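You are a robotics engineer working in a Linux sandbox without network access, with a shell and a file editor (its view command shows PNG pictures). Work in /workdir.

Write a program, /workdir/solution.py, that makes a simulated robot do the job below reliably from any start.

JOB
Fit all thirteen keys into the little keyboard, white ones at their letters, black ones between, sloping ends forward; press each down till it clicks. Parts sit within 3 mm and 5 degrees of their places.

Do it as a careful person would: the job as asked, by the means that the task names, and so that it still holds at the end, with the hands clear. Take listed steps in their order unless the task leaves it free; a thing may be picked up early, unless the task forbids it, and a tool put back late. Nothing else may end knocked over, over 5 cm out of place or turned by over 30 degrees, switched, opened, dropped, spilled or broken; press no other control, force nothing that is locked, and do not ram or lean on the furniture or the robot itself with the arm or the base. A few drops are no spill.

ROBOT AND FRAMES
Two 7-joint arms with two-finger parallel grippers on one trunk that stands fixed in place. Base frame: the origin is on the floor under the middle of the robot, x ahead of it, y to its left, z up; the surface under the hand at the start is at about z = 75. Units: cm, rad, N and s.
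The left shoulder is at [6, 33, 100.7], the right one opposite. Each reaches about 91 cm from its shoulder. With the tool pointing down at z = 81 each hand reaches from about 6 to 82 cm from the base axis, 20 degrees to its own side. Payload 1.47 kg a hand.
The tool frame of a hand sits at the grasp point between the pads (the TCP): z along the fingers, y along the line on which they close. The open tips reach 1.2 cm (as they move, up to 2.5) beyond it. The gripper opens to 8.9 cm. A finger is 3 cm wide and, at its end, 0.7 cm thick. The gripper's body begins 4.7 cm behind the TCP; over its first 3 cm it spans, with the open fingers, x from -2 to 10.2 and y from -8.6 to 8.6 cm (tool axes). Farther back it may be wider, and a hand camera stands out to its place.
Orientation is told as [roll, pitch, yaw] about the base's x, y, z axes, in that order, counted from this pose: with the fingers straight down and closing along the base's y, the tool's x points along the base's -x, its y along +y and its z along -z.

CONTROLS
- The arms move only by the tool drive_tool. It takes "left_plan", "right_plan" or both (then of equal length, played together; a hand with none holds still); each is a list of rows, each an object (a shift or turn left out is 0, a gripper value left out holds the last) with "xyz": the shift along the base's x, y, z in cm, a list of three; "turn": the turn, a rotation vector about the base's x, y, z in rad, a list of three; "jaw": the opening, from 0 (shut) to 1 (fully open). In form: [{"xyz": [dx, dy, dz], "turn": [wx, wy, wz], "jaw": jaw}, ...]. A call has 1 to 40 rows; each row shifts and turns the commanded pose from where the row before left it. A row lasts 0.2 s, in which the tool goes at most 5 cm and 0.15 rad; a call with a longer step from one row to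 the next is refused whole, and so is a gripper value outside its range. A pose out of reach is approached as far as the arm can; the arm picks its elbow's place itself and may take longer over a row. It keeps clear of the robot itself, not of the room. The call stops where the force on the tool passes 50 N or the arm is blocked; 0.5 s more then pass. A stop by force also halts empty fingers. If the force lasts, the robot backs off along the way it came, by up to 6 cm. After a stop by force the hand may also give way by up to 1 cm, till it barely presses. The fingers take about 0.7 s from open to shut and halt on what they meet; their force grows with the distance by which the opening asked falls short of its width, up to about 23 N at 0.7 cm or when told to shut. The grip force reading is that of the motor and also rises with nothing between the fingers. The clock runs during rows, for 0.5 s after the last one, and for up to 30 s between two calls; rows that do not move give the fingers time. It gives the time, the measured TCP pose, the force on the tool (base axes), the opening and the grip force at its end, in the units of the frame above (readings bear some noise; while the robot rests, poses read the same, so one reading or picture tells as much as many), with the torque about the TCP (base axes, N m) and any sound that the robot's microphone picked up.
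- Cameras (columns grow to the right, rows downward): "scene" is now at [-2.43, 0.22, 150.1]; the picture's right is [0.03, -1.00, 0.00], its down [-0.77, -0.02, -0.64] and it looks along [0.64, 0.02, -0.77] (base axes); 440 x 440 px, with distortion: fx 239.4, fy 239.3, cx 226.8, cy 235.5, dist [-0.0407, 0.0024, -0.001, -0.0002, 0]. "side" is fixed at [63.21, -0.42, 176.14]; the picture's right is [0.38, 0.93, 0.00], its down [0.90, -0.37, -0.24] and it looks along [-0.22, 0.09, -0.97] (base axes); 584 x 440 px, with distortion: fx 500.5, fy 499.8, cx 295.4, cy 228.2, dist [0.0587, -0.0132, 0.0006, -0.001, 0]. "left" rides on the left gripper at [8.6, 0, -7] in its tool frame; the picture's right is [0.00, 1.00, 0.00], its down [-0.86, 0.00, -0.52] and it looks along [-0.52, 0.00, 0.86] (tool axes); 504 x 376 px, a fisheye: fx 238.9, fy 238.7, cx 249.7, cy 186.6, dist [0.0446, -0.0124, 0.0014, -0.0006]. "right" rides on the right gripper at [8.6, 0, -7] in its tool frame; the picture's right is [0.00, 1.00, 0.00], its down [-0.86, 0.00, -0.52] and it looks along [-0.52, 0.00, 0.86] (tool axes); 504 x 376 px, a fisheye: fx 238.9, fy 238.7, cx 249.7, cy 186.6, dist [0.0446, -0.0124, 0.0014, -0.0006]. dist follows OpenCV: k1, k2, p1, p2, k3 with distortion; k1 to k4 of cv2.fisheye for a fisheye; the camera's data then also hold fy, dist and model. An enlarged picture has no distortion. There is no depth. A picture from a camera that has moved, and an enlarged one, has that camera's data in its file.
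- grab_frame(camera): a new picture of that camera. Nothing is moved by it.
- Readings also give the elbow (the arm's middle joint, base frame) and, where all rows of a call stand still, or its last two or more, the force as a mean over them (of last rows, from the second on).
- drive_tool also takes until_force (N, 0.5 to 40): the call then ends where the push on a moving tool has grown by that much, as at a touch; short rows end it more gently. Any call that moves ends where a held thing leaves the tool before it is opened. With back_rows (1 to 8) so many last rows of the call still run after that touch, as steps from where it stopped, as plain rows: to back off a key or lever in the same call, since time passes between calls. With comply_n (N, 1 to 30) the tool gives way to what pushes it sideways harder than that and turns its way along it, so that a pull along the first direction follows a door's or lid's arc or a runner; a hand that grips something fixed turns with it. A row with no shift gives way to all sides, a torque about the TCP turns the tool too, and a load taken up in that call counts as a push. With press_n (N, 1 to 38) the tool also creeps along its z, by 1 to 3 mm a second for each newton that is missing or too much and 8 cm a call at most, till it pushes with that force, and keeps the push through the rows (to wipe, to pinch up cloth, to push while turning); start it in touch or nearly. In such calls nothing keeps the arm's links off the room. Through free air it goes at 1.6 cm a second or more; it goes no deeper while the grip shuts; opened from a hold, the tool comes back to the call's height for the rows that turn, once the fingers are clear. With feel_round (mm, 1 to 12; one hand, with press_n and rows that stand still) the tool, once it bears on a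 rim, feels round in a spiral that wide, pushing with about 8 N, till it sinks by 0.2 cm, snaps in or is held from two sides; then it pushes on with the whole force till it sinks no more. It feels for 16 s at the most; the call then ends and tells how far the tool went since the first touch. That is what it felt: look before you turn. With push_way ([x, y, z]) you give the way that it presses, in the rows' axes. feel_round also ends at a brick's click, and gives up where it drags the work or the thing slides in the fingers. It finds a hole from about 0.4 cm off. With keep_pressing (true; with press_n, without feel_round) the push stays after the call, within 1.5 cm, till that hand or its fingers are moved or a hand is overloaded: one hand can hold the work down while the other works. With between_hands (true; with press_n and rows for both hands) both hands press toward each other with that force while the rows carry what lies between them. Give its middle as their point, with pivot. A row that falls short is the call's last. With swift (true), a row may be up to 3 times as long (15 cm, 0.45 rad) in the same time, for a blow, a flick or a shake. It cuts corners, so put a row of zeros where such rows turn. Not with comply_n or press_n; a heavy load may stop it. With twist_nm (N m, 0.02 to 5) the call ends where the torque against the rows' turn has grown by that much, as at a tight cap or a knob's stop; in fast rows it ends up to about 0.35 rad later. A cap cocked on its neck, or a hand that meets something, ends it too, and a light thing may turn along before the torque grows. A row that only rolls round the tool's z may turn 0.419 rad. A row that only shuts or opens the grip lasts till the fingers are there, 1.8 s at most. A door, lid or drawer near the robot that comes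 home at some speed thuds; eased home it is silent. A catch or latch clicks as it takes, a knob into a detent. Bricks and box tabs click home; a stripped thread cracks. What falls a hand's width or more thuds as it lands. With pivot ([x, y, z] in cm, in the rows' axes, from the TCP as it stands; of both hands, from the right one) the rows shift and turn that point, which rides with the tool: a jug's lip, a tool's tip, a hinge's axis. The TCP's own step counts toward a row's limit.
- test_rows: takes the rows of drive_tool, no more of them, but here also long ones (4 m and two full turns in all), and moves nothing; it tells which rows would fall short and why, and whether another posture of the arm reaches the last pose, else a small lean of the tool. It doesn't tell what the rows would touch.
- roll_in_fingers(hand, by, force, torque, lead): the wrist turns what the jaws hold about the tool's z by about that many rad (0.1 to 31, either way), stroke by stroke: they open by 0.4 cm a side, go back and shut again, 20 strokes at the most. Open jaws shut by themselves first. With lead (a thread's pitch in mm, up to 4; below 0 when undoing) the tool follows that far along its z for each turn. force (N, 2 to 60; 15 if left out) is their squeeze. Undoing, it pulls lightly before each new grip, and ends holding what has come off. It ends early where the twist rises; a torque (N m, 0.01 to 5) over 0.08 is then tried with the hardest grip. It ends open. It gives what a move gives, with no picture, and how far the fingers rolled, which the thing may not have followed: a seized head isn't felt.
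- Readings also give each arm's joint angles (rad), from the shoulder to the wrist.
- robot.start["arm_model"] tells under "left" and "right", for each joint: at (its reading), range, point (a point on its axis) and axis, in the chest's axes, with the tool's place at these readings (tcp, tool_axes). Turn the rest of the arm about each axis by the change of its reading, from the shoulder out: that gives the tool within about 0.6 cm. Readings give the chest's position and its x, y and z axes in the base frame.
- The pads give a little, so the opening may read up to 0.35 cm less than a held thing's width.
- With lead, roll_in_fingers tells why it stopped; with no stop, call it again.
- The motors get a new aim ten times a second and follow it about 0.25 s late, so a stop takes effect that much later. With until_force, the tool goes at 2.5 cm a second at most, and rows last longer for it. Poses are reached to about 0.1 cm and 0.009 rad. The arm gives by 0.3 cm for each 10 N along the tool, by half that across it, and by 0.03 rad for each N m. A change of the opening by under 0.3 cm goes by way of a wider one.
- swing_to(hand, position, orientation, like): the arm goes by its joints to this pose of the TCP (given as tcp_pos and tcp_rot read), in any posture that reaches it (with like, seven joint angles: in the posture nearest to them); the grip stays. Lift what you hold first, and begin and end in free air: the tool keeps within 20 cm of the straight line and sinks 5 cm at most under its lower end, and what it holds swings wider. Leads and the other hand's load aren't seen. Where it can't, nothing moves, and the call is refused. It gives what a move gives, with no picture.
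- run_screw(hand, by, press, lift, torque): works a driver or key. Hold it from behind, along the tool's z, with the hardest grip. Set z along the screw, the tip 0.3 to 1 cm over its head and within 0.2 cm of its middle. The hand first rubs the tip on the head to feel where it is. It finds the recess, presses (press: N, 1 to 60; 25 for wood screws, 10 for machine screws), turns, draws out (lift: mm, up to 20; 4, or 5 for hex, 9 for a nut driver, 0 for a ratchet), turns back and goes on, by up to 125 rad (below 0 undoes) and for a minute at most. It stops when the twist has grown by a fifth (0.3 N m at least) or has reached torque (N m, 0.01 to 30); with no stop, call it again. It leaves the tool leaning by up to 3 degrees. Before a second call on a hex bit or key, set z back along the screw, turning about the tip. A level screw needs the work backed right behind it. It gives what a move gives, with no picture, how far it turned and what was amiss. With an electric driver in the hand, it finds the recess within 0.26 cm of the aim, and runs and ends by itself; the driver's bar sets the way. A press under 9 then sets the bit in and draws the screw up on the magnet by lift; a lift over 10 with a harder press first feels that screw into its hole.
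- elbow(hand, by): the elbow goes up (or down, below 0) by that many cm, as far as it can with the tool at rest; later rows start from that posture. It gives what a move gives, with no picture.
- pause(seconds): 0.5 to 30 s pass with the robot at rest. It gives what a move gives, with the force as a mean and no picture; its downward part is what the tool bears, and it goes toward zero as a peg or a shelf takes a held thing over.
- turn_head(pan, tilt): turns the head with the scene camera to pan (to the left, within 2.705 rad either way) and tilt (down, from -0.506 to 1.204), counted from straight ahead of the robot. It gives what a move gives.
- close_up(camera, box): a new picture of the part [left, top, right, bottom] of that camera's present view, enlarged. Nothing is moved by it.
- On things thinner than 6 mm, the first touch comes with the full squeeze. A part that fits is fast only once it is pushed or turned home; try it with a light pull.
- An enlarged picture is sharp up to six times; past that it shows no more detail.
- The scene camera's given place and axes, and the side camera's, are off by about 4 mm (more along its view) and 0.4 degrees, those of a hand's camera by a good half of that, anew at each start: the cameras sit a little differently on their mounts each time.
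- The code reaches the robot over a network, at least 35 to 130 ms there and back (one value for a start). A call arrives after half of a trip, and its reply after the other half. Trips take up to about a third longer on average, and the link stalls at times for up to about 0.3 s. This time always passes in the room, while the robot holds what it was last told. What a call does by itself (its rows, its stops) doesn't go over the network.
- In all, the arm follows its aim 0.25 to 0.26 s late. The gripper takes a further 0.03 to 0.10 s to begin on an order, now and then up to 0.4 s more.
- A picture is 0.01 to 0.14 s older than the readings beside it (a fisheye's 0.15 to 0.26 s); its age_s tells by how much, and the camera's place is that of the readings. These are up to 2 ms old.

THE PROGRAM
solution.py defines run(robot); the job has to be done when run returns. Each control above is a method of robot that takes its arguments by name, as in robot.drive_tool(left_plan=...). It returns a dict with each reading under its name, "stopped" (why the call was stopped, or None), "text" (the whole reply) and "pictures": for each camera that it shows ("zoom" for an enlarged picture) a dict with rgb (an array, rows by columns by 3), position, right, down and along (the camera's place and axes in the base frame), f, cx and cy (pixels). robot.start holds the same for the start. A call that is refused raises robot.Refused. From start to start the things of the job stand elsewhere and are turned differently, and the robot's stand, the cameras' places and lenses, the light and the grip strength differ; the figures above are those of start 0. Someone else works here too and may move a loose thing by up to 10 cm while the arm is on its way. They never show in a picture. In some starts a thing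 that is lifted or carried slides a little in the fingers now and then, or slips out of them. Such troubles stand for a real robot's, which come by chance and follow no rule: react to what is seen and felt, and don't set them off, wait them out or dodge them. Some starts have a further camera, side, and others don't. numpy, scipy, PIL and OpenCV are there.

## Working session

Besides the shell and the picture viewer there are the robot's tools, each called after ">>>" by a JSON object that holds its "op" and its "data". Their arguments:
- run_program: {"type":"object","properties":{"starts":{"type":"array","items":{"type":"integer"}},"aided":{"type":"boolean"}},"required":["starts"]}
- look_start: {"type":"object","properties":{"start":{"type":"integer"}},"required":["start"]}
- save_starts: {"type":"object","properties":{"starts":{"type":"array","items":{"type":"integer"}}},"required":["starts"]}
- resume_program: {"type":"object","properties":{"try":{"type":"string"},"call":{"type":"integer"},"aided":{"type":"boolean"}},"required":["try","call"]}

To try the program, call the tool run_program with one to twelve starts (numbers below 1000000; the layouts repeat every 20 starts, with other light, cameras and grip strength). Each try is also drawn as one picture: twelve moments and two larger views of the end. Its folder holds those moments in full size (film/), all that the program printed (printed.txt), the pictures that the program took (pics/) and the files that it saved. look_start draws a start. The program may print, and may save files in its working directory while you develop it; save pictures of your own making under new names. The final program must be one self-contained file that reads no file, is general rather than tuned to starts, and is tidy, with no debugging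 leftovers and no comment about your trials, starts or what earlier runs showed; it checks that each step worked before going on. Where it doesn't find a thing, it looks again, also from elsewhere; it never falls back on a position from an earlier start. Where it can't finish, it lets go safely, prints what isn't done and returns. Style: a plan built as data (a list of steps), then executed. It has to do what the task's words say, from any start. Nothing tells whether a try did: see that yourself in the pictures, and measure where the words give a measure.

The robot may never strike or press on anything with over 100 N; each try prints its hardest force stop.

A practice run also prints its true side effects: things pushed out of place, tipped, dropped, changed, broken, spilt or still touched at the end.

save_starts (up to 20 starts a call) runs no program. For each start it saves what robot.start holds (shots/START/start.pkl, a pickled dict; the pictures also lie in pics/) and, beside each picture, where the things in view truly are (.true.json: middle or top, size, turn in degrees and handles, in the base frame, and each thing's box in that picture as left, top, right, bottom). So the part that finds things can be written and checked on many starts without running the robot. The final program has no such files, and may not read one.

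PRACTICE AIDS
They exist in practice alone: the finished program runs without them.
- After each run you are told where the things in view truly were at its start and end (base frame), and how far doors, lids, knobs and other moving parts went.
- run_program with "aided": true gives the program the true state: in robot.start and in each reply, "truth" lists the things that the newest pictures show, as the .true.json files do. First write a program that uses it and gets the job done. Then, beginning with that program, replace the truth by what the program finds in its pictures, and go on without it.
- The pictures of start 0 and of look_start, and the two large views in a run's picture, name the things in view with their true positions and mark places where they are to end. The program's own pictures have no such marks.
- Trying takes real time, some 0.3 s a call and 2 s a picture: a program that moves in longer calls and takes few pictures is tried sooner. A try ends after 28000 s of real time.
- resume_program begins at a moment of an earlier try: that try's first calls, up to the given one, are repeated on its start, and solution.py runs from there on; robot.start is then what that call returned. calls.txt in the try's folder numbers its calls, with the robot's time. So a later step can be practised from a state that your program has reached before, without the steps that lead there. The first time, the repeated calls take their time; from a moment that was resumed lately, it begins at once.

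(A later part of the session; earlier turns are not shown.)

View /workdir/view/all_right.png

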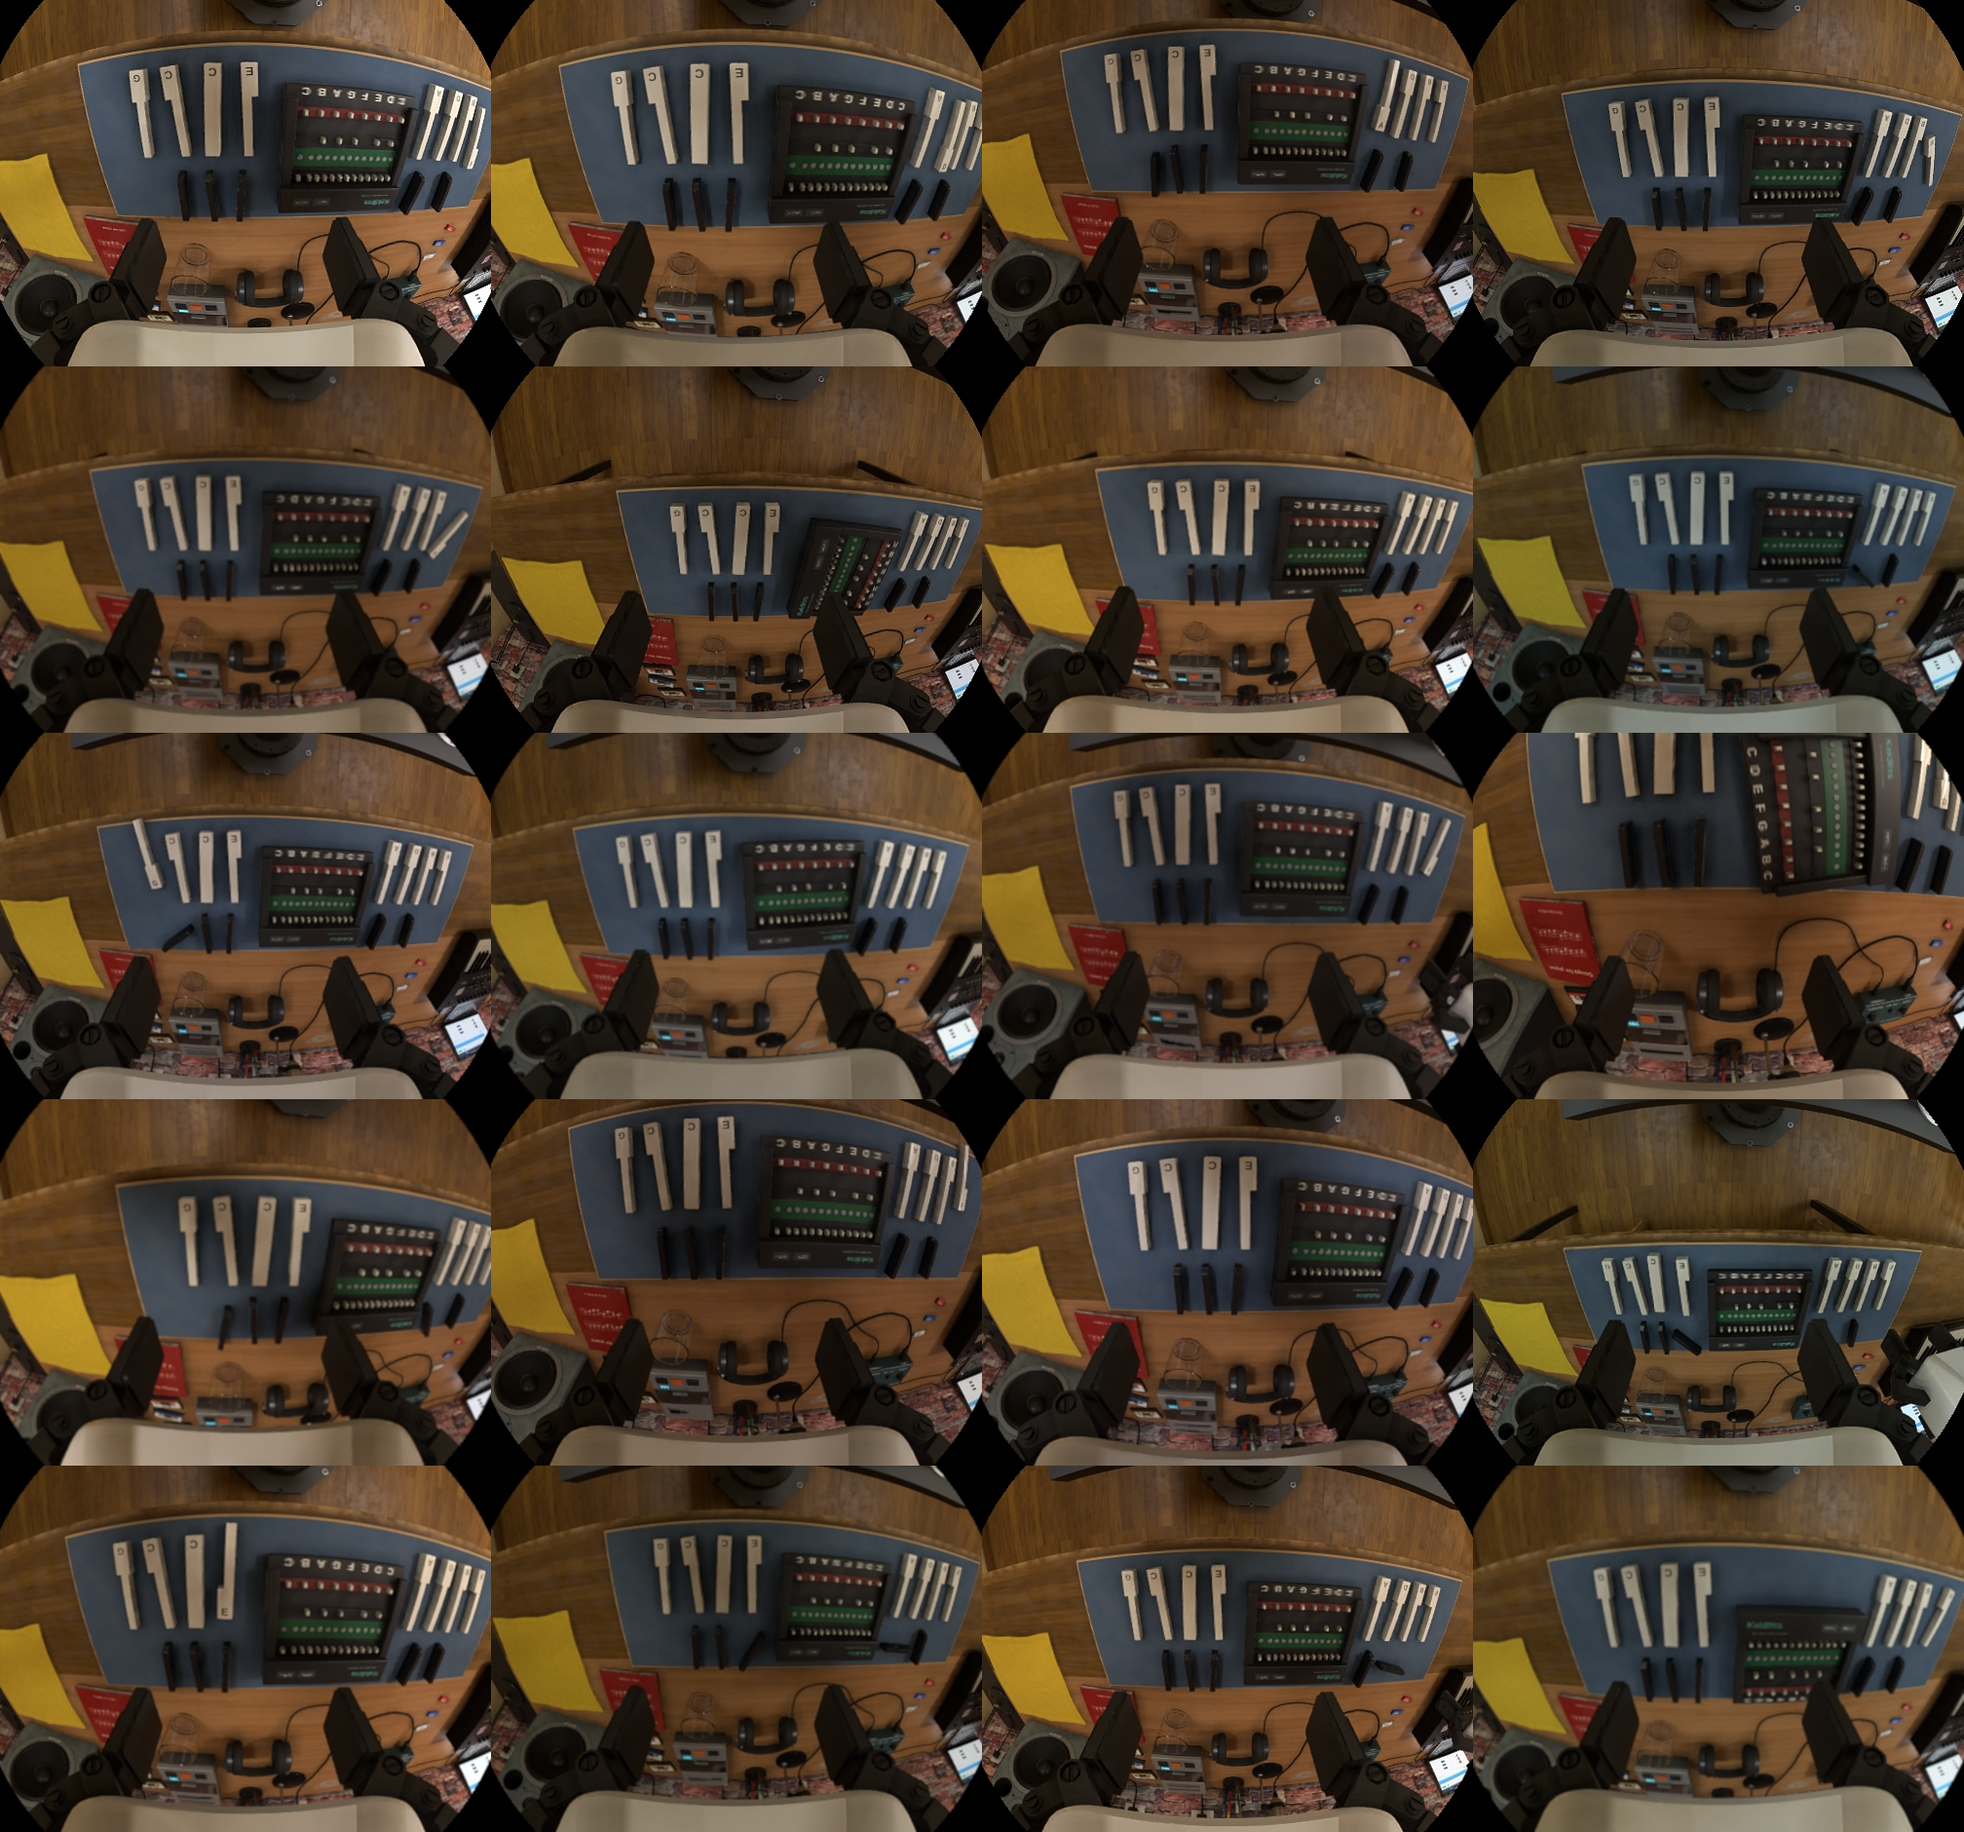

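```bash
cd /workdir; cat > truth_tab.py <<'E'
import json,pickle,sys
def truth(s):
    th={}
    for c in ['scene','left','right','side']:
        try: d=json.load(open(f'shots/{s}/pics/000_{c}.true.json'))
        except Exception as e: continue
        for t in d['things']:
            th[(t['name'],tuple(t.get('centre',t.get('top',[0,0,0]))))]=t
    return th
if __name__=='__main__':
  for s in range(10,20):
    th=truth(s)
    d=pickle.load(open(f'shots/{s}/start.pkl','rb'))
    print('==',s,list(d['pictures']),d['left_tcp_pos'],d['right_tcp_pos'],d['head pan, tilt'])
    for n in sorted(set(k[0] for k in th)):
        print('  ',n,[ (t.get('centre'),t.get('yaw'),t.get('tilt')) if n not in ('long piano key','short piano key') else (t['centre'][0],t['centre'][1],t['yaw']) for k,t in sorted(th.items(),key=lambda kv:kv[0][1][1]) if k[0]==n])
E
python3 truth_tab.py; cat shots/10/pics/000_left.true.json | head -c 3000
```

```text
== 10 ['scene', 'right', 'left', 'side'] [44.17, 13.8, 102.96] [35.83, -15.74, 110.16] [0.044, 1.124]
   headphone lead [([66.5, 6.7, 76.0], None, None)]
   little keyboard [([39.8, -2.0, 77.8], -90.0, 0)]
   long piano key [(33.6, -34.5, -92.0), (33.6, -29.0, -86.0), (33.6, -23.5, -93.0), (33.6, -18.0, -88.0), (33.6, 14.0, -92.0), (33.6, 19.5, -93.0), (33.6, 25.0, -89.0), (33.3, 32.0, 74.0)]
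   short piano key [(48.5, -29.5, -92.0), (48.5, -24.5, -87.0), (48.5, -19.5, -94.0), (48.5, 15.5, -96.0), (48.5, 25.0, -85.0)]
   work board [([39.3, -2.0, 75.4], -90.0, 0)]
== 11 ['scene', 'right', 'left', 'side'] [46.05, 28.59, 101.94] [48.3, -12.22, 100.85] [0.07, 0.972]
   little keyboard [([41.9, 2.7, 77.8], 10.0, 0)]
   long piano key [(33.6, -29.5, -92.0), (33.6, -24.0, -86.0), (33.6, -18.5, -93.0), (33.6, -13.0, -88.0), (33.6, 19.0, -92.0), (30.5, 24.6, 97.0), (33.6, 30.0, -89.0), (33.6, 35.5, -87.0)]
   short piano key [(48.5, -24.5, -92.0), (48.5, -19.5, -87.0), (48.5, -14.5, -94.0), (48.5, 20.5, -96.0), (48.5, 30.0, -85.0)]
   tumbler [([66.0, -25.0, 79.6], -90.0, 0)]
   work board [([39.3, 3.0, 75.4], -90.0, 0)]
== 12 ['scene', 'right', 'left', 'side'] [41.79, 19.86, 104.81] [49.3, -26.55, 101.85] [-0.019, 0.768]
   little keyboard [([59.8, -2.0, 77.8], -90.0, 0)]
   long piano key [(53.6, -34.5, -92.0), (53.6, -29.0, -86.0), (53.6, -23.5, -93.0), (53.6, -18.0, -88.0), (53.6, 14.0, -92.0), (53.6, 19.5, -93.0), (53.6, 25.0, -89.0), (53.6, 30.5, -87.0)]
   short piano key [(70.3, -30.0, -101.0), (68.5, -24.5, -87.0), (68.5, -19.5, -94.0), (70.3, 15.5, -67.0), (68.5, 25.0, -85.0)]
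   tumbler [([86.0, -30.0, 79.6], -90.0, 0)]
   work board [([59.3, -2.0, 75.4], -90.0, 0)]
== 13 ['scene', 'right', 'left', 'side'] [44.32, 13.33, 104.16] [40.66, -22.08, 106.73] [-0.089, 1.201]
   headphone lead [([66.5, 1.6, 76.0], None, None)]
   little keyboard [([39.8, -7.0, 77.8], -90.0, 0)]
   long piano key [(33.6, -39.5, -92.0), (33.6, -34.0, -86.0), (33.6, -28.5, -93.0), (33.6, -23.0, -88.0), (33.6, 9.0, -92.0), (33.6, 14.5, -93.0), (33.6, 20.0, -89.0), (29.8, 25.3, 96.0)]
   short piano key [(48.5, -34.5, -92.0), (48.5, -29.5, -87.0), (48.5, -24.5, -94.0), (48.5, 10.5, -96.0), (48.5, 20.0, -85.0)]
   work board [([39.3, -7.0, 75.4], -90.0, 0)]
== 14 ['scene', 'right', 'left', 'side'] [45.07, 10.58, 103.45] [39.45, -31.44, 104.63] [-0.195, 1.009]
   little keyboard [([44.8, -12.0, 77.8], -90.0, 0)]
   long piano key [(38.6, -44.5, -92.0), (38.6, -39.0, -86.0), (38.6, -33.5, -93.0), (38.6, -28.0, -88.0), (38.6, 4.0, -92.0), (38.6, 9.5, -93.0), (38.6, 15.0, -89.0), (38.6, 20.5, -87.0)]
   short piano key [(53.5, -39.5, -92.0), (53.5, -34.5, -87.0), (53.5, -29.5, -94.0), (53.5, 5.5, -96.0), (53.5, 15.0, -85.0)]
   usb stick [([67.5, 29.5, 75.4], -20.0, 90)]
   work board [([44.3, -12.0, 75.4], -90.0, 0)]
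== 15 ['scene', 'right', 'left', 'side'] [45.3, 9.52, 102.86] [35.49, -16.51, 111.37] [-0.161, 0.899]
   little keyboard [([59.8, -7.0, 77.8], -90.0, 0)]
   long piano key [(53.6, -39.5, -92.0), (53.6, -34.0, -86.0), (52.7, -29.1, -91.0), (53.6, -23.0, -88.0), (53.6, 9.0, -92.0), (53.6, 14.5, -93.0), (53.6, 20.0, -89.0), (53.6, 25.5, -87.0)]
   short piano key [(68.5, -34.5, -92.0), (68.5, -29.5, -87.0), (70.0, -23.7, 131.0), (68.5, 10.5, -96.0), (69.1, 21.3, 101.0)]
   work board [([59.3, -7.0, 75.4], -90.0, 0)]
== 16 ['scene', 'right', 'left', 'side'] [43.42, 15.99, 102.82] [43.22, -16.58, 102.76] [-0.094, 1.0]
   little keyboard [([49.8, -2.0, 77.8], -90.0, 0)]
   long piano key [(43.6, -34.5, -92.0), (43.6, -29.0, -86.0), (43.6, -23.5, -93.0), (42.1, -18.9, 87.0), (43.6, 14.0, -92.0), (43.6, 19.5, -93.0), (43.6, 25.0, -89.0), (43.6, 30.5, -87.0)]
   short piano key [(58.5, -29.5, -92.0), (58.5, -24.5, -87.0), (58.5, -19.5, -94.0), (58.5, 17.4, -95.0), (58.5, 25.0, -85.0)]
   tumbler [([76.0, -30.0, 79.6], -90.0, 0)]
   work board [([49.3, -2.0, 75.4], -90.0, 0)]
== 17 ['scene', 'right', 'left', 'side'] [46.06, 32.1, 105.62] [37.38, -11.63, 110.6] [0.164, 0.916]
   little keyboard [([44.8, 8.0, 77.8], -90.0, 0)]
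   long piano key [(38.6, -24.5, -92.0), (38.6, -19.0, -86.0), (38.6, -13.5, -93.0), (38.6, -8.0, -88.0), (38.6, 24.0, -92.0), (38.6, 29.5, -93.0), (38.6, 35.0, -89.0), (38.6, 40.5, -87.0)]
   short piano key [(53.5, -19.5, -92.0), (53.5, -14.5, -87.0), (54.5, -8.0, -118.0), (53.7, 27.4, 176.0), (53.5, 35.0, -85.0)]
   usb stick [([67.5, 49.5, 75.4], -20.0, 90)]
   work board [([44.3, 8.0, 75.4], -90.0, 0)]
== 18 ['scene', 'right', 'left', 'side'] [47.37, 23.85, 100.74] [37.24, -12.13, 109.77] [0.14, 1.114]
   headphone lead [([76.5, 11.6, 76.0], None, None)]
   little keyboard [([49.8, 3.0, 77.8], -90.0, 0)]
   long piano key [(43.6, -29.5, -92.0), (43.6, -24.0, -86.0), (43.6, -18.5, -93.0), (43.6, -13.0, -88.0), (43.6, 19.0, -92.0), (43.6, 24.5, -93.0), (43.6, 30.0, -89.0), (43.6, 35.5, -87.0)]
   short piano key [(58.5, -24.5, -92.0), (58.5, -19.5, -87.0), (58.5, -14.5, -94.0), (58.5, 20.5, -96.0), (58.5, 29.0, -14.0)]
   work board [([49.3, 3.0, 75.4], -90.0, 0)]
== 19 ['scene', 'right', 'left', 'side'] [41.72, 20.06, 108.31] [43.46, -15.88, 104.29] [-0.016, 0.878]
   little keyboard [([58.8, -1.7, 77.8], 90.0, 0)]
   long piano key [(48.6, -34.5, -92.0), (48.6, -29.0, -86.0), (48.6, -23.5, -93.0), (48.6, -18.0, -88.0), (48.6, 14.0, -92.0), (48.6, 19.5, -93.0), (48.6, 25.0, -89.0), (48.5, 32.0, -104.0)]
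   short piano key [(63.5, -29.5, -92.0), (63.5, -24.5, -87.0), (63.5, -19.5, -94.0), (63.5, 15.5, -96.0), (63.5, 25.0, -85.0)]
   work board [([54.3, -2.0, 75.4], -90.0, 0)]
{"time_s": 0.0, "things": [{"name": "little keyboard", "centre": [39.8, -2.0, 77.8], "size": [22.4, 21.0, 4.1], "yaw": -90.0, "tilt": 0, "foot_top_z": [75.8, 79.9], "box": [43, 5, 224, 168]}, {"name": "long piano key", "centre": [33.6, -29.0, 76.7], "size": [2.2, 14.0, 1.8], "yaw": -86.0, "tilt": 0, "foot_top_z": [75.8, 77.6], "box": [-18, 23, 51, 129]}, {"name": "long piano key", "centre": [33.6, 19.5, 76.7], "size": [2.2, 14.0, 1.8], "yaw": -93.0, "tilt": 0, "foot_top_z": [75.8, 77.6], "box": [277, -16, 319, 92]}, {"name": "long piano key", "centre": [33.6, -18.0, 76.7], "size": [2.2, 14.0, 1.8], "yaw": -88.0, "tilt": 0, "foot_top_z": [75.8, 77.6], "box": [15, 10, 86, 119]}, {"name": "long piano key", "centre": [33.3, 32.0, 76.7], "size": [2.2, 14.0, 1.8], "yaw": 74.0, "tilt": 0, "foot_top_z": [75.8, 77.6], "box": [338, -11, 421, 103]}, {"name": "long piano key", "centre": [33.6, -34.5, 76.7], "size": [2.2, 14.0, 1.8], "yaw": -92.0, "tilt": 0, "foot_top_z": [75.8, 77.6], "box": [-28, 32, 32, 132]}, {"name": "long piano key", "centre": [33.6, 14.0, 76.7], "size": [2.2, 14.0, 1.8], "yaw": -92.0, "tilt": 0, "foot_top_z": [75.8, 77.6], "box": [241, -16, 265, 90]}, {"name": "long piano key", "centre": [33.6, 25.0, 76.7], "size": [2.2, 14.0, 1.8], "yaw": -89.0, "tilt": 0, "foot_top_z": [75.8, 77.6], "box": [309, -13, 364, 96]}, {"name": "long piano key", "centre": [33.6, -23.5, 76.7], "size": [2.2, 14.0, 1.8], "yaw": -93.0, "tilt": 0, "foot_top_z": [75.8, 77.6], "box": [-1, 17, 67, 124]}, {"name": "short piano key", "centre": [48.5, 25.0, 77.2], "size": [1.2, 9.1, 2.9], "yaw": -85.0, "tilt": 0, "foot_top_z":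 [75.8, 78.7], "box": [315, 113, 334, 177]}, {"name": "short piano key", "centre": [48.5, -19.5, 77.2], "size": [1.2, 9.1, 2.9], "yaw": -94.0, "tilt": 0, "foot_top_z": [75.8, 78.7], "box": [48, 124, 78, 179]}, {"name": "short piano key", "centre": [48.5, 15.5, 77.2], "size": [1.2, 9.1, 2.9], "yaw": -96.0, "tilt": 0, "foot_top_z": [75.8, 78.7], "box": [253, 111, 271, 177]}, {"name": "short piano key", "centre": [48.5, -24.5, 77.2], "size": [1.2, 9.1, 2.9], "yaw": -87.0, "tilt": 0, "foot_top_z": [75.8, 78.7], "box": [29, 126, 62, 179]}, {"name": "short piano key", "centre": [48.5, -29.5, 77.2], "size": [1.2, 9.1, 2.9], "yaw": -92.0, "tilt": 0, "foot_top_z": [75.8, 78.7], "box": [15, 129, 45, 180]}, {"name": "work board", "centre": [39.3, -2.0, 75.4], "size": [88.0, 31.0, 0.8], "yaw": -90.0, "tilt": 0, "foot_top_z": [75.0, 75.8], "box": [-32, 3, 468, 182]}, {"name": "headphone lead", "centre": [66.5, 6.7, 76.0], "corners": [[77.6, 21.5, 77.0], [74.4, 21.1, 76.6], [61.5, -4.1, 75.2], [69.6, -6.8, 79.0]], "top_z": 79.0, "box": [144, 202, 288, 273]}]}
```

```bash
cd /workdir; cat > explib.py <<'E'
import numpy as np, pickle, cv2
from scipy.spatial.transform import Rotation as Rot
R0=np.diag([-1.,1.,-1.])
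def rpy(r,p,y): return Rot.from_euler('xyz',[r,p,y]).as_matrix()@R0
class Arm:
    def __init__(s,robot):
        s.r=robot; s.last=robot.start; s.n=0
    def pose(s,h):
        return np.array(s.last[h+'_tcp_pos'],float), rpy(*s.last[h+'_tcp_rot'])
    def move(s,h,p,R=None,jaw=None,step=4.0,**kw):
        p0,Rc=s.pose(h)
        if R is None: R=Rc
        d=np.array(p,float)-p0; w=Rot.from_matrix(R@Rc.T).as_rotvec()
        n=max(1,int(np.ceil(max(np.linalg.norm(d)/step,np.linalg.norm(w)/0.14))))
        rows=[{'xyz':(d/n).tolist(),'turn':(w/n).tolist()} for i in range(n)]
        if jaw is not None: rows[0]['jaw']=jaw
        while rows:
            s.last=s.r.drive_tool(**{h+'_plan':rows[:40]},**kw); rows=rows[40:]
            if s.last['stopped']: break
        return s.last
    def snap(s,cam,name,box=None):
        r=s.r.grab_frame(camera=cam) if box is None else s.r.close_up(camera=cam,box=box)
        pic=list(r['pictures'].values())[0]
        pickle.dump((pic,{k:v for k,v in r.items() if k!='pictures'}),open(name+'.pkl','wb'))
        return pic
E
cat explib.py > solution.py; cat >> solution.py <<'E'
def run(robot):
    a=Arm(robot)
    r=a.move('left',[44,35,104])
    print(r['text']); print(r.keys(), r['pictures'].keys())
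    def campose(h,target,dist,pitch,yaw):
        R=rpy(0,pitch,yaw)
        along=R@np.array([-0.5173,0,0.8558])
        c=np.array(target)-along*dist
        return c-R@np.array([8.6,0,-7]),R
    # top view of keyboard
    p,R=campose('right',[49.8,3,78],22,0.54,0)
    r=a.move('right',p,R); print(r['text'])
    a.snap('right','kb_top')
    for i,b in enumerate([[125,60,255,190],[245,60,375,190],[125,180,255,310],[245,180,375,310]]):
        pic=a.snap('right',f'kb_top_{i}',b); print({k:(v if k!='rgb' else v.shape) for k,v in pic.items()})
    p,R=campose('right',[49.8,3,78],21,-0.2,0)
    r=a.move('right',p,R); print(r['text'])
    a.snap('right','kb_front')
    for i,b in enumerate([[125,60,255,190],[245,60,375,190],[125,150,255,280],[245,150,375,280]]):
        pic=a.snap('right',f'kb_front_{i}',b)
    p,R=campose('right',[49.8,3,78],21,-0.2,np.pi/2)
    r=a.move('right',p,R); print(r['text'])
    a.snap('right','kb_side')
    for i,b in enumerate([[125,60,255,190],[245,60,375,190],[125,150,255,280],[245,150,375,280]]):
        pic=a.snap('right',f'kb_side_{i}',b)
    a.move('right',[50,-10,100],rpy(0,0,np.pi/2))
    p,R=campose('right',[58.5,-24.5,77],19,-0.3,np.pi/2)
    r=a.move('right',p,R); print(r['text'])
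    a.snap('right','bk_side')
    a.snap('right','bk_side0',[170,110,330,230])
    p,R=campose('right',[43.6,-29.5,77],19,-0.3,np.pi/2)
    r=a.move('right',p,R); print(r['text'])
    a.snap('right','wk_side')
    a.snap('right','wk_side0',[150,90,350,240])
    a.move('right',[45,-25,100],rpy(0,0,0))
    p,R=campose('right',[43.6,-21.5,77],22,0.54,0)
    r=a.move('right',p,R); print(r['text'])
    a.snap('right','wk_top')
    a.snap('right','wk_top0',[130,90,250,280])
    a.snap('right','wk_top1',[250,90,370,280])
    p,R=campose('right',[58.5,-19.5,77],20,0.54,0)
    r=a.move('right',p,R); print(r['text'])
    a.snap('right','bk_top')
    a.snap('right','bk_top0',[160,110,340,260])
E
```

```text
(no output)
```

>>> {"op": "run_program", "data": {"starts": [0], "aided": true}}

```text
start 0: the program ran to its end; ended at 20 s after 34 calls; force stops 0; side effects: none; picture: runs/003_start0/film.png
truly, at the start (base frame, cm): little keyboard middle [49.8, 3.0, 77.8], turned -90.0 degrees; long piano key middle [43.6, -24.0, 76.7], turned -86.0 degrees; long piano key middle [43.6, 24.5, 76.7], turned -93.0 degrees; long piano key middle [43.6, -13.0, 76.7], turned -88.0 degrees; long piano key middle [45.2, 35.7, 76.7], turned 96.0 degrees; long piano key middle [43.6, -29.5, 76.7], turned -92.0 degrees; long piano key middle [43.6, 19.0, 76.7], turned -92.0 degrees; long piano key middle [43.6, 30.0, 76.7], turned -89.0 degrees; long piano key middle [43.6, -18.5, 76.7], turned -93.0 degrees; short piano key middle [58.5, 30.0, 77.2], turned -85.0 degrees; short piano key middle [58.5, -14.5, 77.2], turned -94.0 degrees; short piano key middle [58.5, 20.5, 77.2], turned -96.0 degrees; short piano key middle [58.5, -19.5, 77.2], turned -87.0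 degrees; short piano key middle [58.5, -24.5, 77.2], turned -92.0 degrees; work board middle [49.3, 3.0, 75.4], turned -90.0 degrees; tumbler middle [76.0, -25.0, 79.6], turned -90.0 degrees
truly, at the end (base frame, cm): little keyboard middle [49.8, 3.0, 77.8], turned -90.0 degrees; long piano key middle [43.6, -24.0, 76.7], turned -86.0 degrees; long piano key middle [43.6, 24.5, 76.7], turned -93.0 degrees; long piano key middle [43.6, -13.0, 76.7], turned -88.0 degrees; long piano key middle [45.2, 35.7, 76.7], turned 96.0 degrees; long piano key middle [43.6, -29.5, 76.7], turned -92.0 degrees; long piano key middle [43.6, 19.0, 76.7], turned -92.0 degrees; long piano key middle [43.6, 30.0, 76.7], turned -89.0 degrees; long piano key middle [43.6, -18.5, 76.7], turned -93.0 degrees; short piano key middle [58.5, 30.0, 77.2], turned -85.0 degrees; short piano key middle [58.5, -14.5, 77.2], turned -94.0 degrees; short piano key middle [58.5, 20.5, 77.2], turned -96.0 degrees; short piano key middle [58.5, -19.5, 77.2], turned -87.0 degrees; short piano key middle [58.5, -24.5, 77.2], turned -92.0 degrees; tumbler middle [76.0, -25.0, 79.6], turned -90.0 degrees; headphones middle [88.0, -8.0, 78.3], turned -90.0 degrees
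 0.1, 0.4]
left_wrist_torque: [0.04, 0.0, 0.03]
left_gripper_width: 8.89
left_gripper_force: 0.0
left_joint angles: [1.119, -0.628, -0.895, 2.138, -0.48, 1.445, -2.749]
left_elbow: [3.22, 47.8, 126.43]
right_tcp_pos: [48.97, -2.1, 88.31]
right_tcp_rot: [0.005, -0.197, 1.314]
right_wrist_force: [-1.0, 0.5, 0.3]
right_wrist_torque: [0.03, 0.02, 0.01]
right_gripper_width: 8.88
right_gripper_force: 0.1
right_joint angles: [-0.522, 1.787, 1.974, 1.977, -1.634, 1.827, -3.061]
right_elbow: [33.46, -43.47, 96.3]
right hand out of reach, approached as far as the arm can: row 1 (row 1: joint 7 at its end (1 is at the shoulder); short by 2.3 cm and 0.035 rad)
right joints allow a turn about the tool's z of: [6.109, 0.0]
chest position: [-0.02, 0.01, 100.72]
chest axes: [[1.0, 0.0, 0.0], [0.0, 1.0, 0.0], [0.0, 0.0, 1.0]]
head pan, tilt: [0.03, 0.874]
time: 18.3
left_tcp_pos: [43.88, 34.97, 104.19]
left_tcp_rot: [0.0, 0.0, 0.0]
left_wrist_force: [0.7, 0.7, -0.2]
left_wrist_torque: [0.0, 0.02, 0.0]
left_gripper_width: 8.89
left_gripper_force: 0.1
left_joint angles: [1.117, -0.628, -0.895, 2.138, -0.48, 1.445, -2.749]
left_elbow: [3.22, 47.8, 126.43]
right_tcp_pos: [47.19, -21.57, 88.31]
right_tcp_rot: [0.0, 0.541, 0.0]
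right_wrist_force: [-0.1, 0.5, 0.7]
right_wrist_torque: [0.0, -0.03, -0.04]
right_gripper_width: 8.88
right_gripper_force: 0.1
right_joint angles: [-0.747, 1.628, 1.885, 1.665, -1.086, 2.178, -2.002]
right_elbow: [31.12, -49.36, 100.28]
right joints allow a turn about the tool's z of: [5.76, -1.047]
chest position: [-0.03, 0.01, 100.72]
chest axes: [[1.0, 0.0001, 0.0001], [-0.0001, 1.0, 0.0], [-0.0001, 0.0, 1.0]]
head pan, tilt: [0.03, 0.874]
time: 20.1
left_tcp_pos: [43.89, 34.97, 104.19]
left_tcp_rot: [0.0, 0.0, 0.0]
left_wrist_force: [-0.4, 0.1, 0.1]
left_wrist_torque: [0.0, 0.01, 0.01]
left_gripper_width: 8.89
left_gripper_force: 0.1
left_joint angles: [1.119, -0.627, -0.895, 2.138, -0.48, 1.445, -2.749]
left_elbow: [3.42, 47.9, 126.39]
right_tcp_pos: [62.15, -19.46, 86.94]
right_tcp_rot: [0.0, 0.539, 0.0]
right_wrist_force: [0.5, 1.0, -0.6]
right_wrist_torque: [-0.04, 0.01, 0.05]
right_gripper_width: 8.88
right_gripper_force: 0.0
right_joint angles: [-0.068, 1.422, 1.674, 0.476, -1.326, 2.232, -2.615]
right_elbow: [35.05, -30.01, 106.0]
right joints allow a turn about the tool's z of: [5.76, -0.349]
chest position: [-0.03, 0.02, 100.72]
chest axes: [[1.0, 0.0001, 0.0001], [-0.0001, 1.0, -0.0001], [-0.0001, 0.0001, 1.0]]
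head pan, tilt: [0.03, 0.874]
```

```bash
cd /workdir; ls runs/003_start0 runs/003_start0/pics; cat runs/003_start0/calls.txt | head -50; head -60 runs/003_start0/printed.txt | cut -c1-700
```

```text
runs/003_start0:
bk_side.pkl
bk_side0.pkl
bk_top.pkl
bk_top0.pkl
calls.txt
film
film.png
kb_front.pkl
kb_front_0.pkl
kb_front_1.pkl
kb_front_2.pkl
kb_front_3.pkl
kb_side.pkl
kb_side_0.pkl
kb_side_1.pkl
kb_side_2.pkl
kb_side_3.pkl
kb_top.pkl
kb_top_0.pkl
kb_top_1.pkl
kb_top_2.pkl
kb_top_3.pkl
pics
printed.txt
solution.py
wk_side.pkl
wk_side0.pkl
wk_top.pkl
wk_top0.pkl
wk_top1.pkl

runs/003_start0/pics:
000_left.json
000_left.png
000_right.json
000_right.png
000_scene.json
000_scene.png
000_side.json
000_side.png
003_right.json
003_right.png
004_zoom.json
004_zoom.png
005_zoom.json
005_zoom.png
006_zoom.json
006_zoom.png
007_zoom.json
007_zoom.png
010_right.json
010_right.png
011_zoom.json
011_zoom.png
012_zoom.json
012_zoom.png
013_zoom.json
013_zoom.png
014_zoom.json
014_zoom.png
016_right.json
016_right.png
017_zoom.json
017_zoom.png
018_zoom.json
018_zoom.png
019_zoom.json
019_zoom.png
020_zoom.json
020_zoom.png
024_right.json
024_right.png
025_zoom.json
025_zoom.png
027_right.json
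027_right.png
028_zoom.json
028_zoom.png
032_right.json
032_right.png
033_zoom.json
033_zoom.png
034_zoom.json
034_zoom.png
036_right.json
036_right.png
037_zoom.json
037_zoom.png
1 1.2 s drive_tool
2 3.8 s drive_tool
3 3.8 s grab_frame
4 3.9 s close_up
5 3.9 s close_up
6 4.0 s close_up
7 4.0 s close_up
8 6.6 s drive_tool
9 6.6 s grab_frame
10 6.7 s close_up
11 6.7 s close_up
12 6.8 s close_up
13 6.8 s close_up
14 10.6 s drive_tool
15 10.7 s grab_frame
16 10.8 s close_up
17 10.8 s close_up
18 10.9 s close_up
19 10.9 s close_up
20 12.5 s drive_tool
21 13.2 s drive_tool
22 13.3 s grab_frame
23 13.3 s close_up
24 14.2 s drive_tool
25 14.3 s grab_frame
26 14.3 s close_up
27 17.0 s drive_tool
28 18.3 s drive_tool
29 18.4 s grab_frame
30 18.4 s close_up
31 18.5 s close_up
32 20.1 s drive_tool
33 20.2 s grab_frame
34 20.2 s close_up
time: 1.2
left_tcp_pos: [43.82, 34.94, 104.11]
left_tcp_rot: [-0.003, -0.002, 0.0]
left_wrist_force: [-0.2, -0.6, 0.7]
left_wrist_torque: [0.02, 0.03, 0.0]
left_gripper_width: 8.89
left_gripper_force: 0.0
left_joint angles: [1.115, -0.632, -0.894, 2.143, -0.482, 1.443, -2.749]
left_elbow: [3.02, 47.96, 126.27]
right_tcp_pos: [44.09, -14.05, 102.86]
right_tcp_rot: [0.0, 0.0, 0.0]
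right_wrist_force: [-0.3, 0.4, -0.4]
right_wrist_torque: [0.02, 0.01, 0.01]
right_gripper_width: 8.88
right_gripper_force: 0.1
right_joint angles: [1.454, -0.298, -0.88, 2.049, -0.237, 1.293, -2.478]
right_elbow: [9.31, -38.86, 129.85]
left joints allow a turn about the tool's z of: [1.047, -6.283]
chest position: [-0.02, -0.0, 100.72]
chest axes: [[1.0, 0.0, 0.0], [0.0, 1.0, 0.0001], [0.0, -0.0001, 1.0]]
head pan, tilt: [0.03, 0.874]
dict_keys(['stopped', 'text', 'time', 'left_tcp_pos', 'left_tcp_rot', 'left_wrist_force', 'left_wrist_torque', 'left_gripper_width', 'left_gripper_force', 'left_joint angles', 'left_elbow', 'right_tcp_pos', 'right_tcp_rot', 'right_wrist_force', 'right_wrist_torque', 'right_gripper_width', 'right_gripper_force', 'right_joint angles', 'right_elbow', "left joints allow a turn about the tool's z of", 'chest position', 'chest axes', 'head pan, tilt', 'truth', 'pictures']) dict_keys([])
time: 3.8
left_tcp_pos: [43.89, 34.97, 104.19]
left_tcp_rot: [0.0, 0.0, 0.0]
left_wrist_force: [-0.6, 0.4, 0.0]
left_wrist_torque: [-0.03, -0.01, 0.01]
left_gripper_width: 8.89
left_gripper_force: 0.0
left_joint angles: [1.117, -0.628, -0.895, 2.138, -0.48, 1.445, -2.749]
left_elbow: [3.22, 47.8, 126.43]
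right_tcp_pos: [53.27, 2.74, 89.64]
right_tcp_rot: [0.0, 0.54, -0.002]
right_wrist_force: [0.1, 0.0, -0.5]
right_wrist_torque: [0.01, 0.01, 0.01]
right_gripper_width: 8.88
right_gripper_force: 0.0
right_joint angles: [0.705, 1.117, -0.599, 0.599, 0.747, 2.012, -2.716]
right_elbow: [29.28, -16.76, 109.44]
right joints allow a turn about the tool's z of: [5.76, -0.349]
chest position: [-0.02, 0.01, 100.72]
chest axes: [[1.0, 0.0, 0.0], [0.0, 1.0, 0.0], [0.0, 0.0, 1.0]]
head pan, tilt: [0.03, 0.874]
{'position': array([49.61,  2.84, 99.94]), 'right': array([ 6.e-04,  1.e+00, -1.e-04]), 'down': array([ 1.0e+00, -6.0e-04,  4.1e-03]), 'along': array([ 4.1e-03, -1.0e-04, -1.0e+00]), 'f': 772.7, 'cx': 484.7, 'cy': 492.0, 'age_s': 0.229, 'rgb': (504, 504, 3)}
{'position': array([49.61,  2.84, 99.94]), 'right': array([ 6.e-04,  1.e+00, -2.e-04]), 'down': array([ 1.e+00, -6.e-04,  4.e-03]), 'along': array([ 4.e-03, -2.e-04, -1.e+00]), 'f': 771.4, 'cx': 16.9, 'cy': 491.6, 'age_s': 0.222, 'rgb': (504, 504, 3)}
{'position': array([49.61,  2.84, 99.93]), 'right': array([ 6.e-04,  1.e+00, -2.e-04]), 'down': array([ 1.e+00, -6.e-04,  4.e-03]), 'along': array([ 4.e-03, -2.e-04, -1.e+00]), 'f': 777.7, 'cx': 485.0, 'cy': 23.3, 'age_s': 0.215, 'rgb': (504, 504, 3)}
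{'position': array([49.61,  2.84, 99.93]), 'right': array([ 6.e-04,  1.e+00, -2.e-04]), 'down': array([ 1.0e+00, -6.0e-04,  4.1e-03]), 'along': array([ 4.1e-03, -2.0e-04, -1.0e+00]), 'f': 777.1, 'cx': 16.5, 'cy': 23.3, 'age_s': 0.209, 'rgb': (504, 504, 3)}
time: 6.6
left_tcp_pos: [43.89, 34.97, 104.19]
left_tcp_rot: [0.0, 0.0, 0.0]
left_wrist_force: [0.3, 0.5, 0.2]
left_wrist_torque: [-0.04, -0.03, 0.04]
left_gripper_width: 8.89
left_gripper_force: 0.0
left_joint angles: [1.117, -0.628, -0.895, 2.138, -0.48, 1.445, -2.749]
left_elbow: [3.22, 47.8, 126.43]
right_tcp_pos: [45.61, 3.34, 88.22]
right_tcp_rot: [-0.005, -0.2, 0.0]
right_wrist_force: [0.7, 0.1, -0.6]
right_wrist_torque: [0.01, 0.02, 0.0]
```

View /workdir/runs/003_start0/film.png

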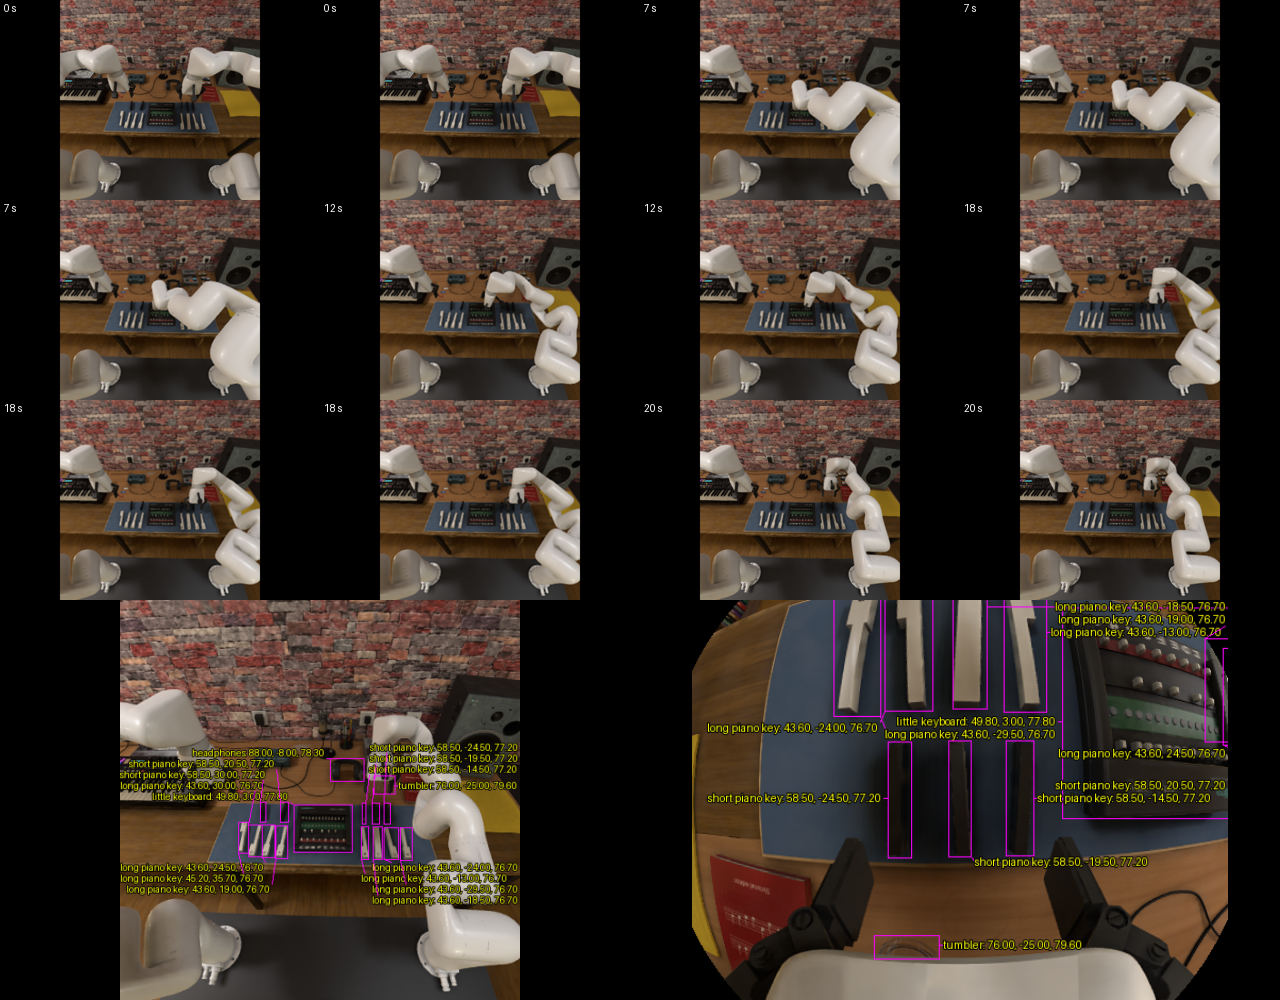

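```bash
cd /workdir; cat > mont.py <<'E'
import sys,pickle,numpy as np,cv2
def load(f): return pickle.load(open(f,'rb'))
def mont(files,out,cols=2,gamma=0.6,scale=1):
    ims=[]
    for f in files:
        im=load(f)[0]['rgb'] if f.endswith('.pkl') else cv2.imread(f)[...,::-1]
        im=(255*(im/255.)**gamma).astype(np.uint8)
        if scale!=1: im=cv2.resize(im,None,fx=scale,fy=scale,interpolation=cv2.INTER_CUBIC)
        ims.append(im)
    h=max(i.shape[0] for i in ims); w=max(i.shape[1] for i in ims)
    rows=(len(ims)+cols-1)//cols
    W=np.zeros((h*rows,w*cols,3),np.uint8)
    for k,i in enumerate(ims):
        W[(k//cols)*h:(k//cols)*h+i.shape[0],(k%cols)*w:(k%cols)*w+i.shape[1]]=i
    cv2.imwrite(out,W[...,::-1])
if __name__=='__main__':
    mont(sys.argv[3:],sys.argv[1],int(sys.argv[2]))
E
R=runs/003_start0; python3 mont.py view/a.png 2 $R/kb_top_?.pkl; python3 mont.py view/b.png 2 $R/kb_front_?.pkl; python3 mont.py view/c.png 2 $R/kb_side_?.pkl;  python3 mont.py view/d.png 3 $R/bk_side0.pkl $R/wk_side0.pkl $R/wk_top0.pkl $R/wk_top1.pkl $R/bk_top0.pkl $R/kb_top.pkl
```

```text
(no output)
```

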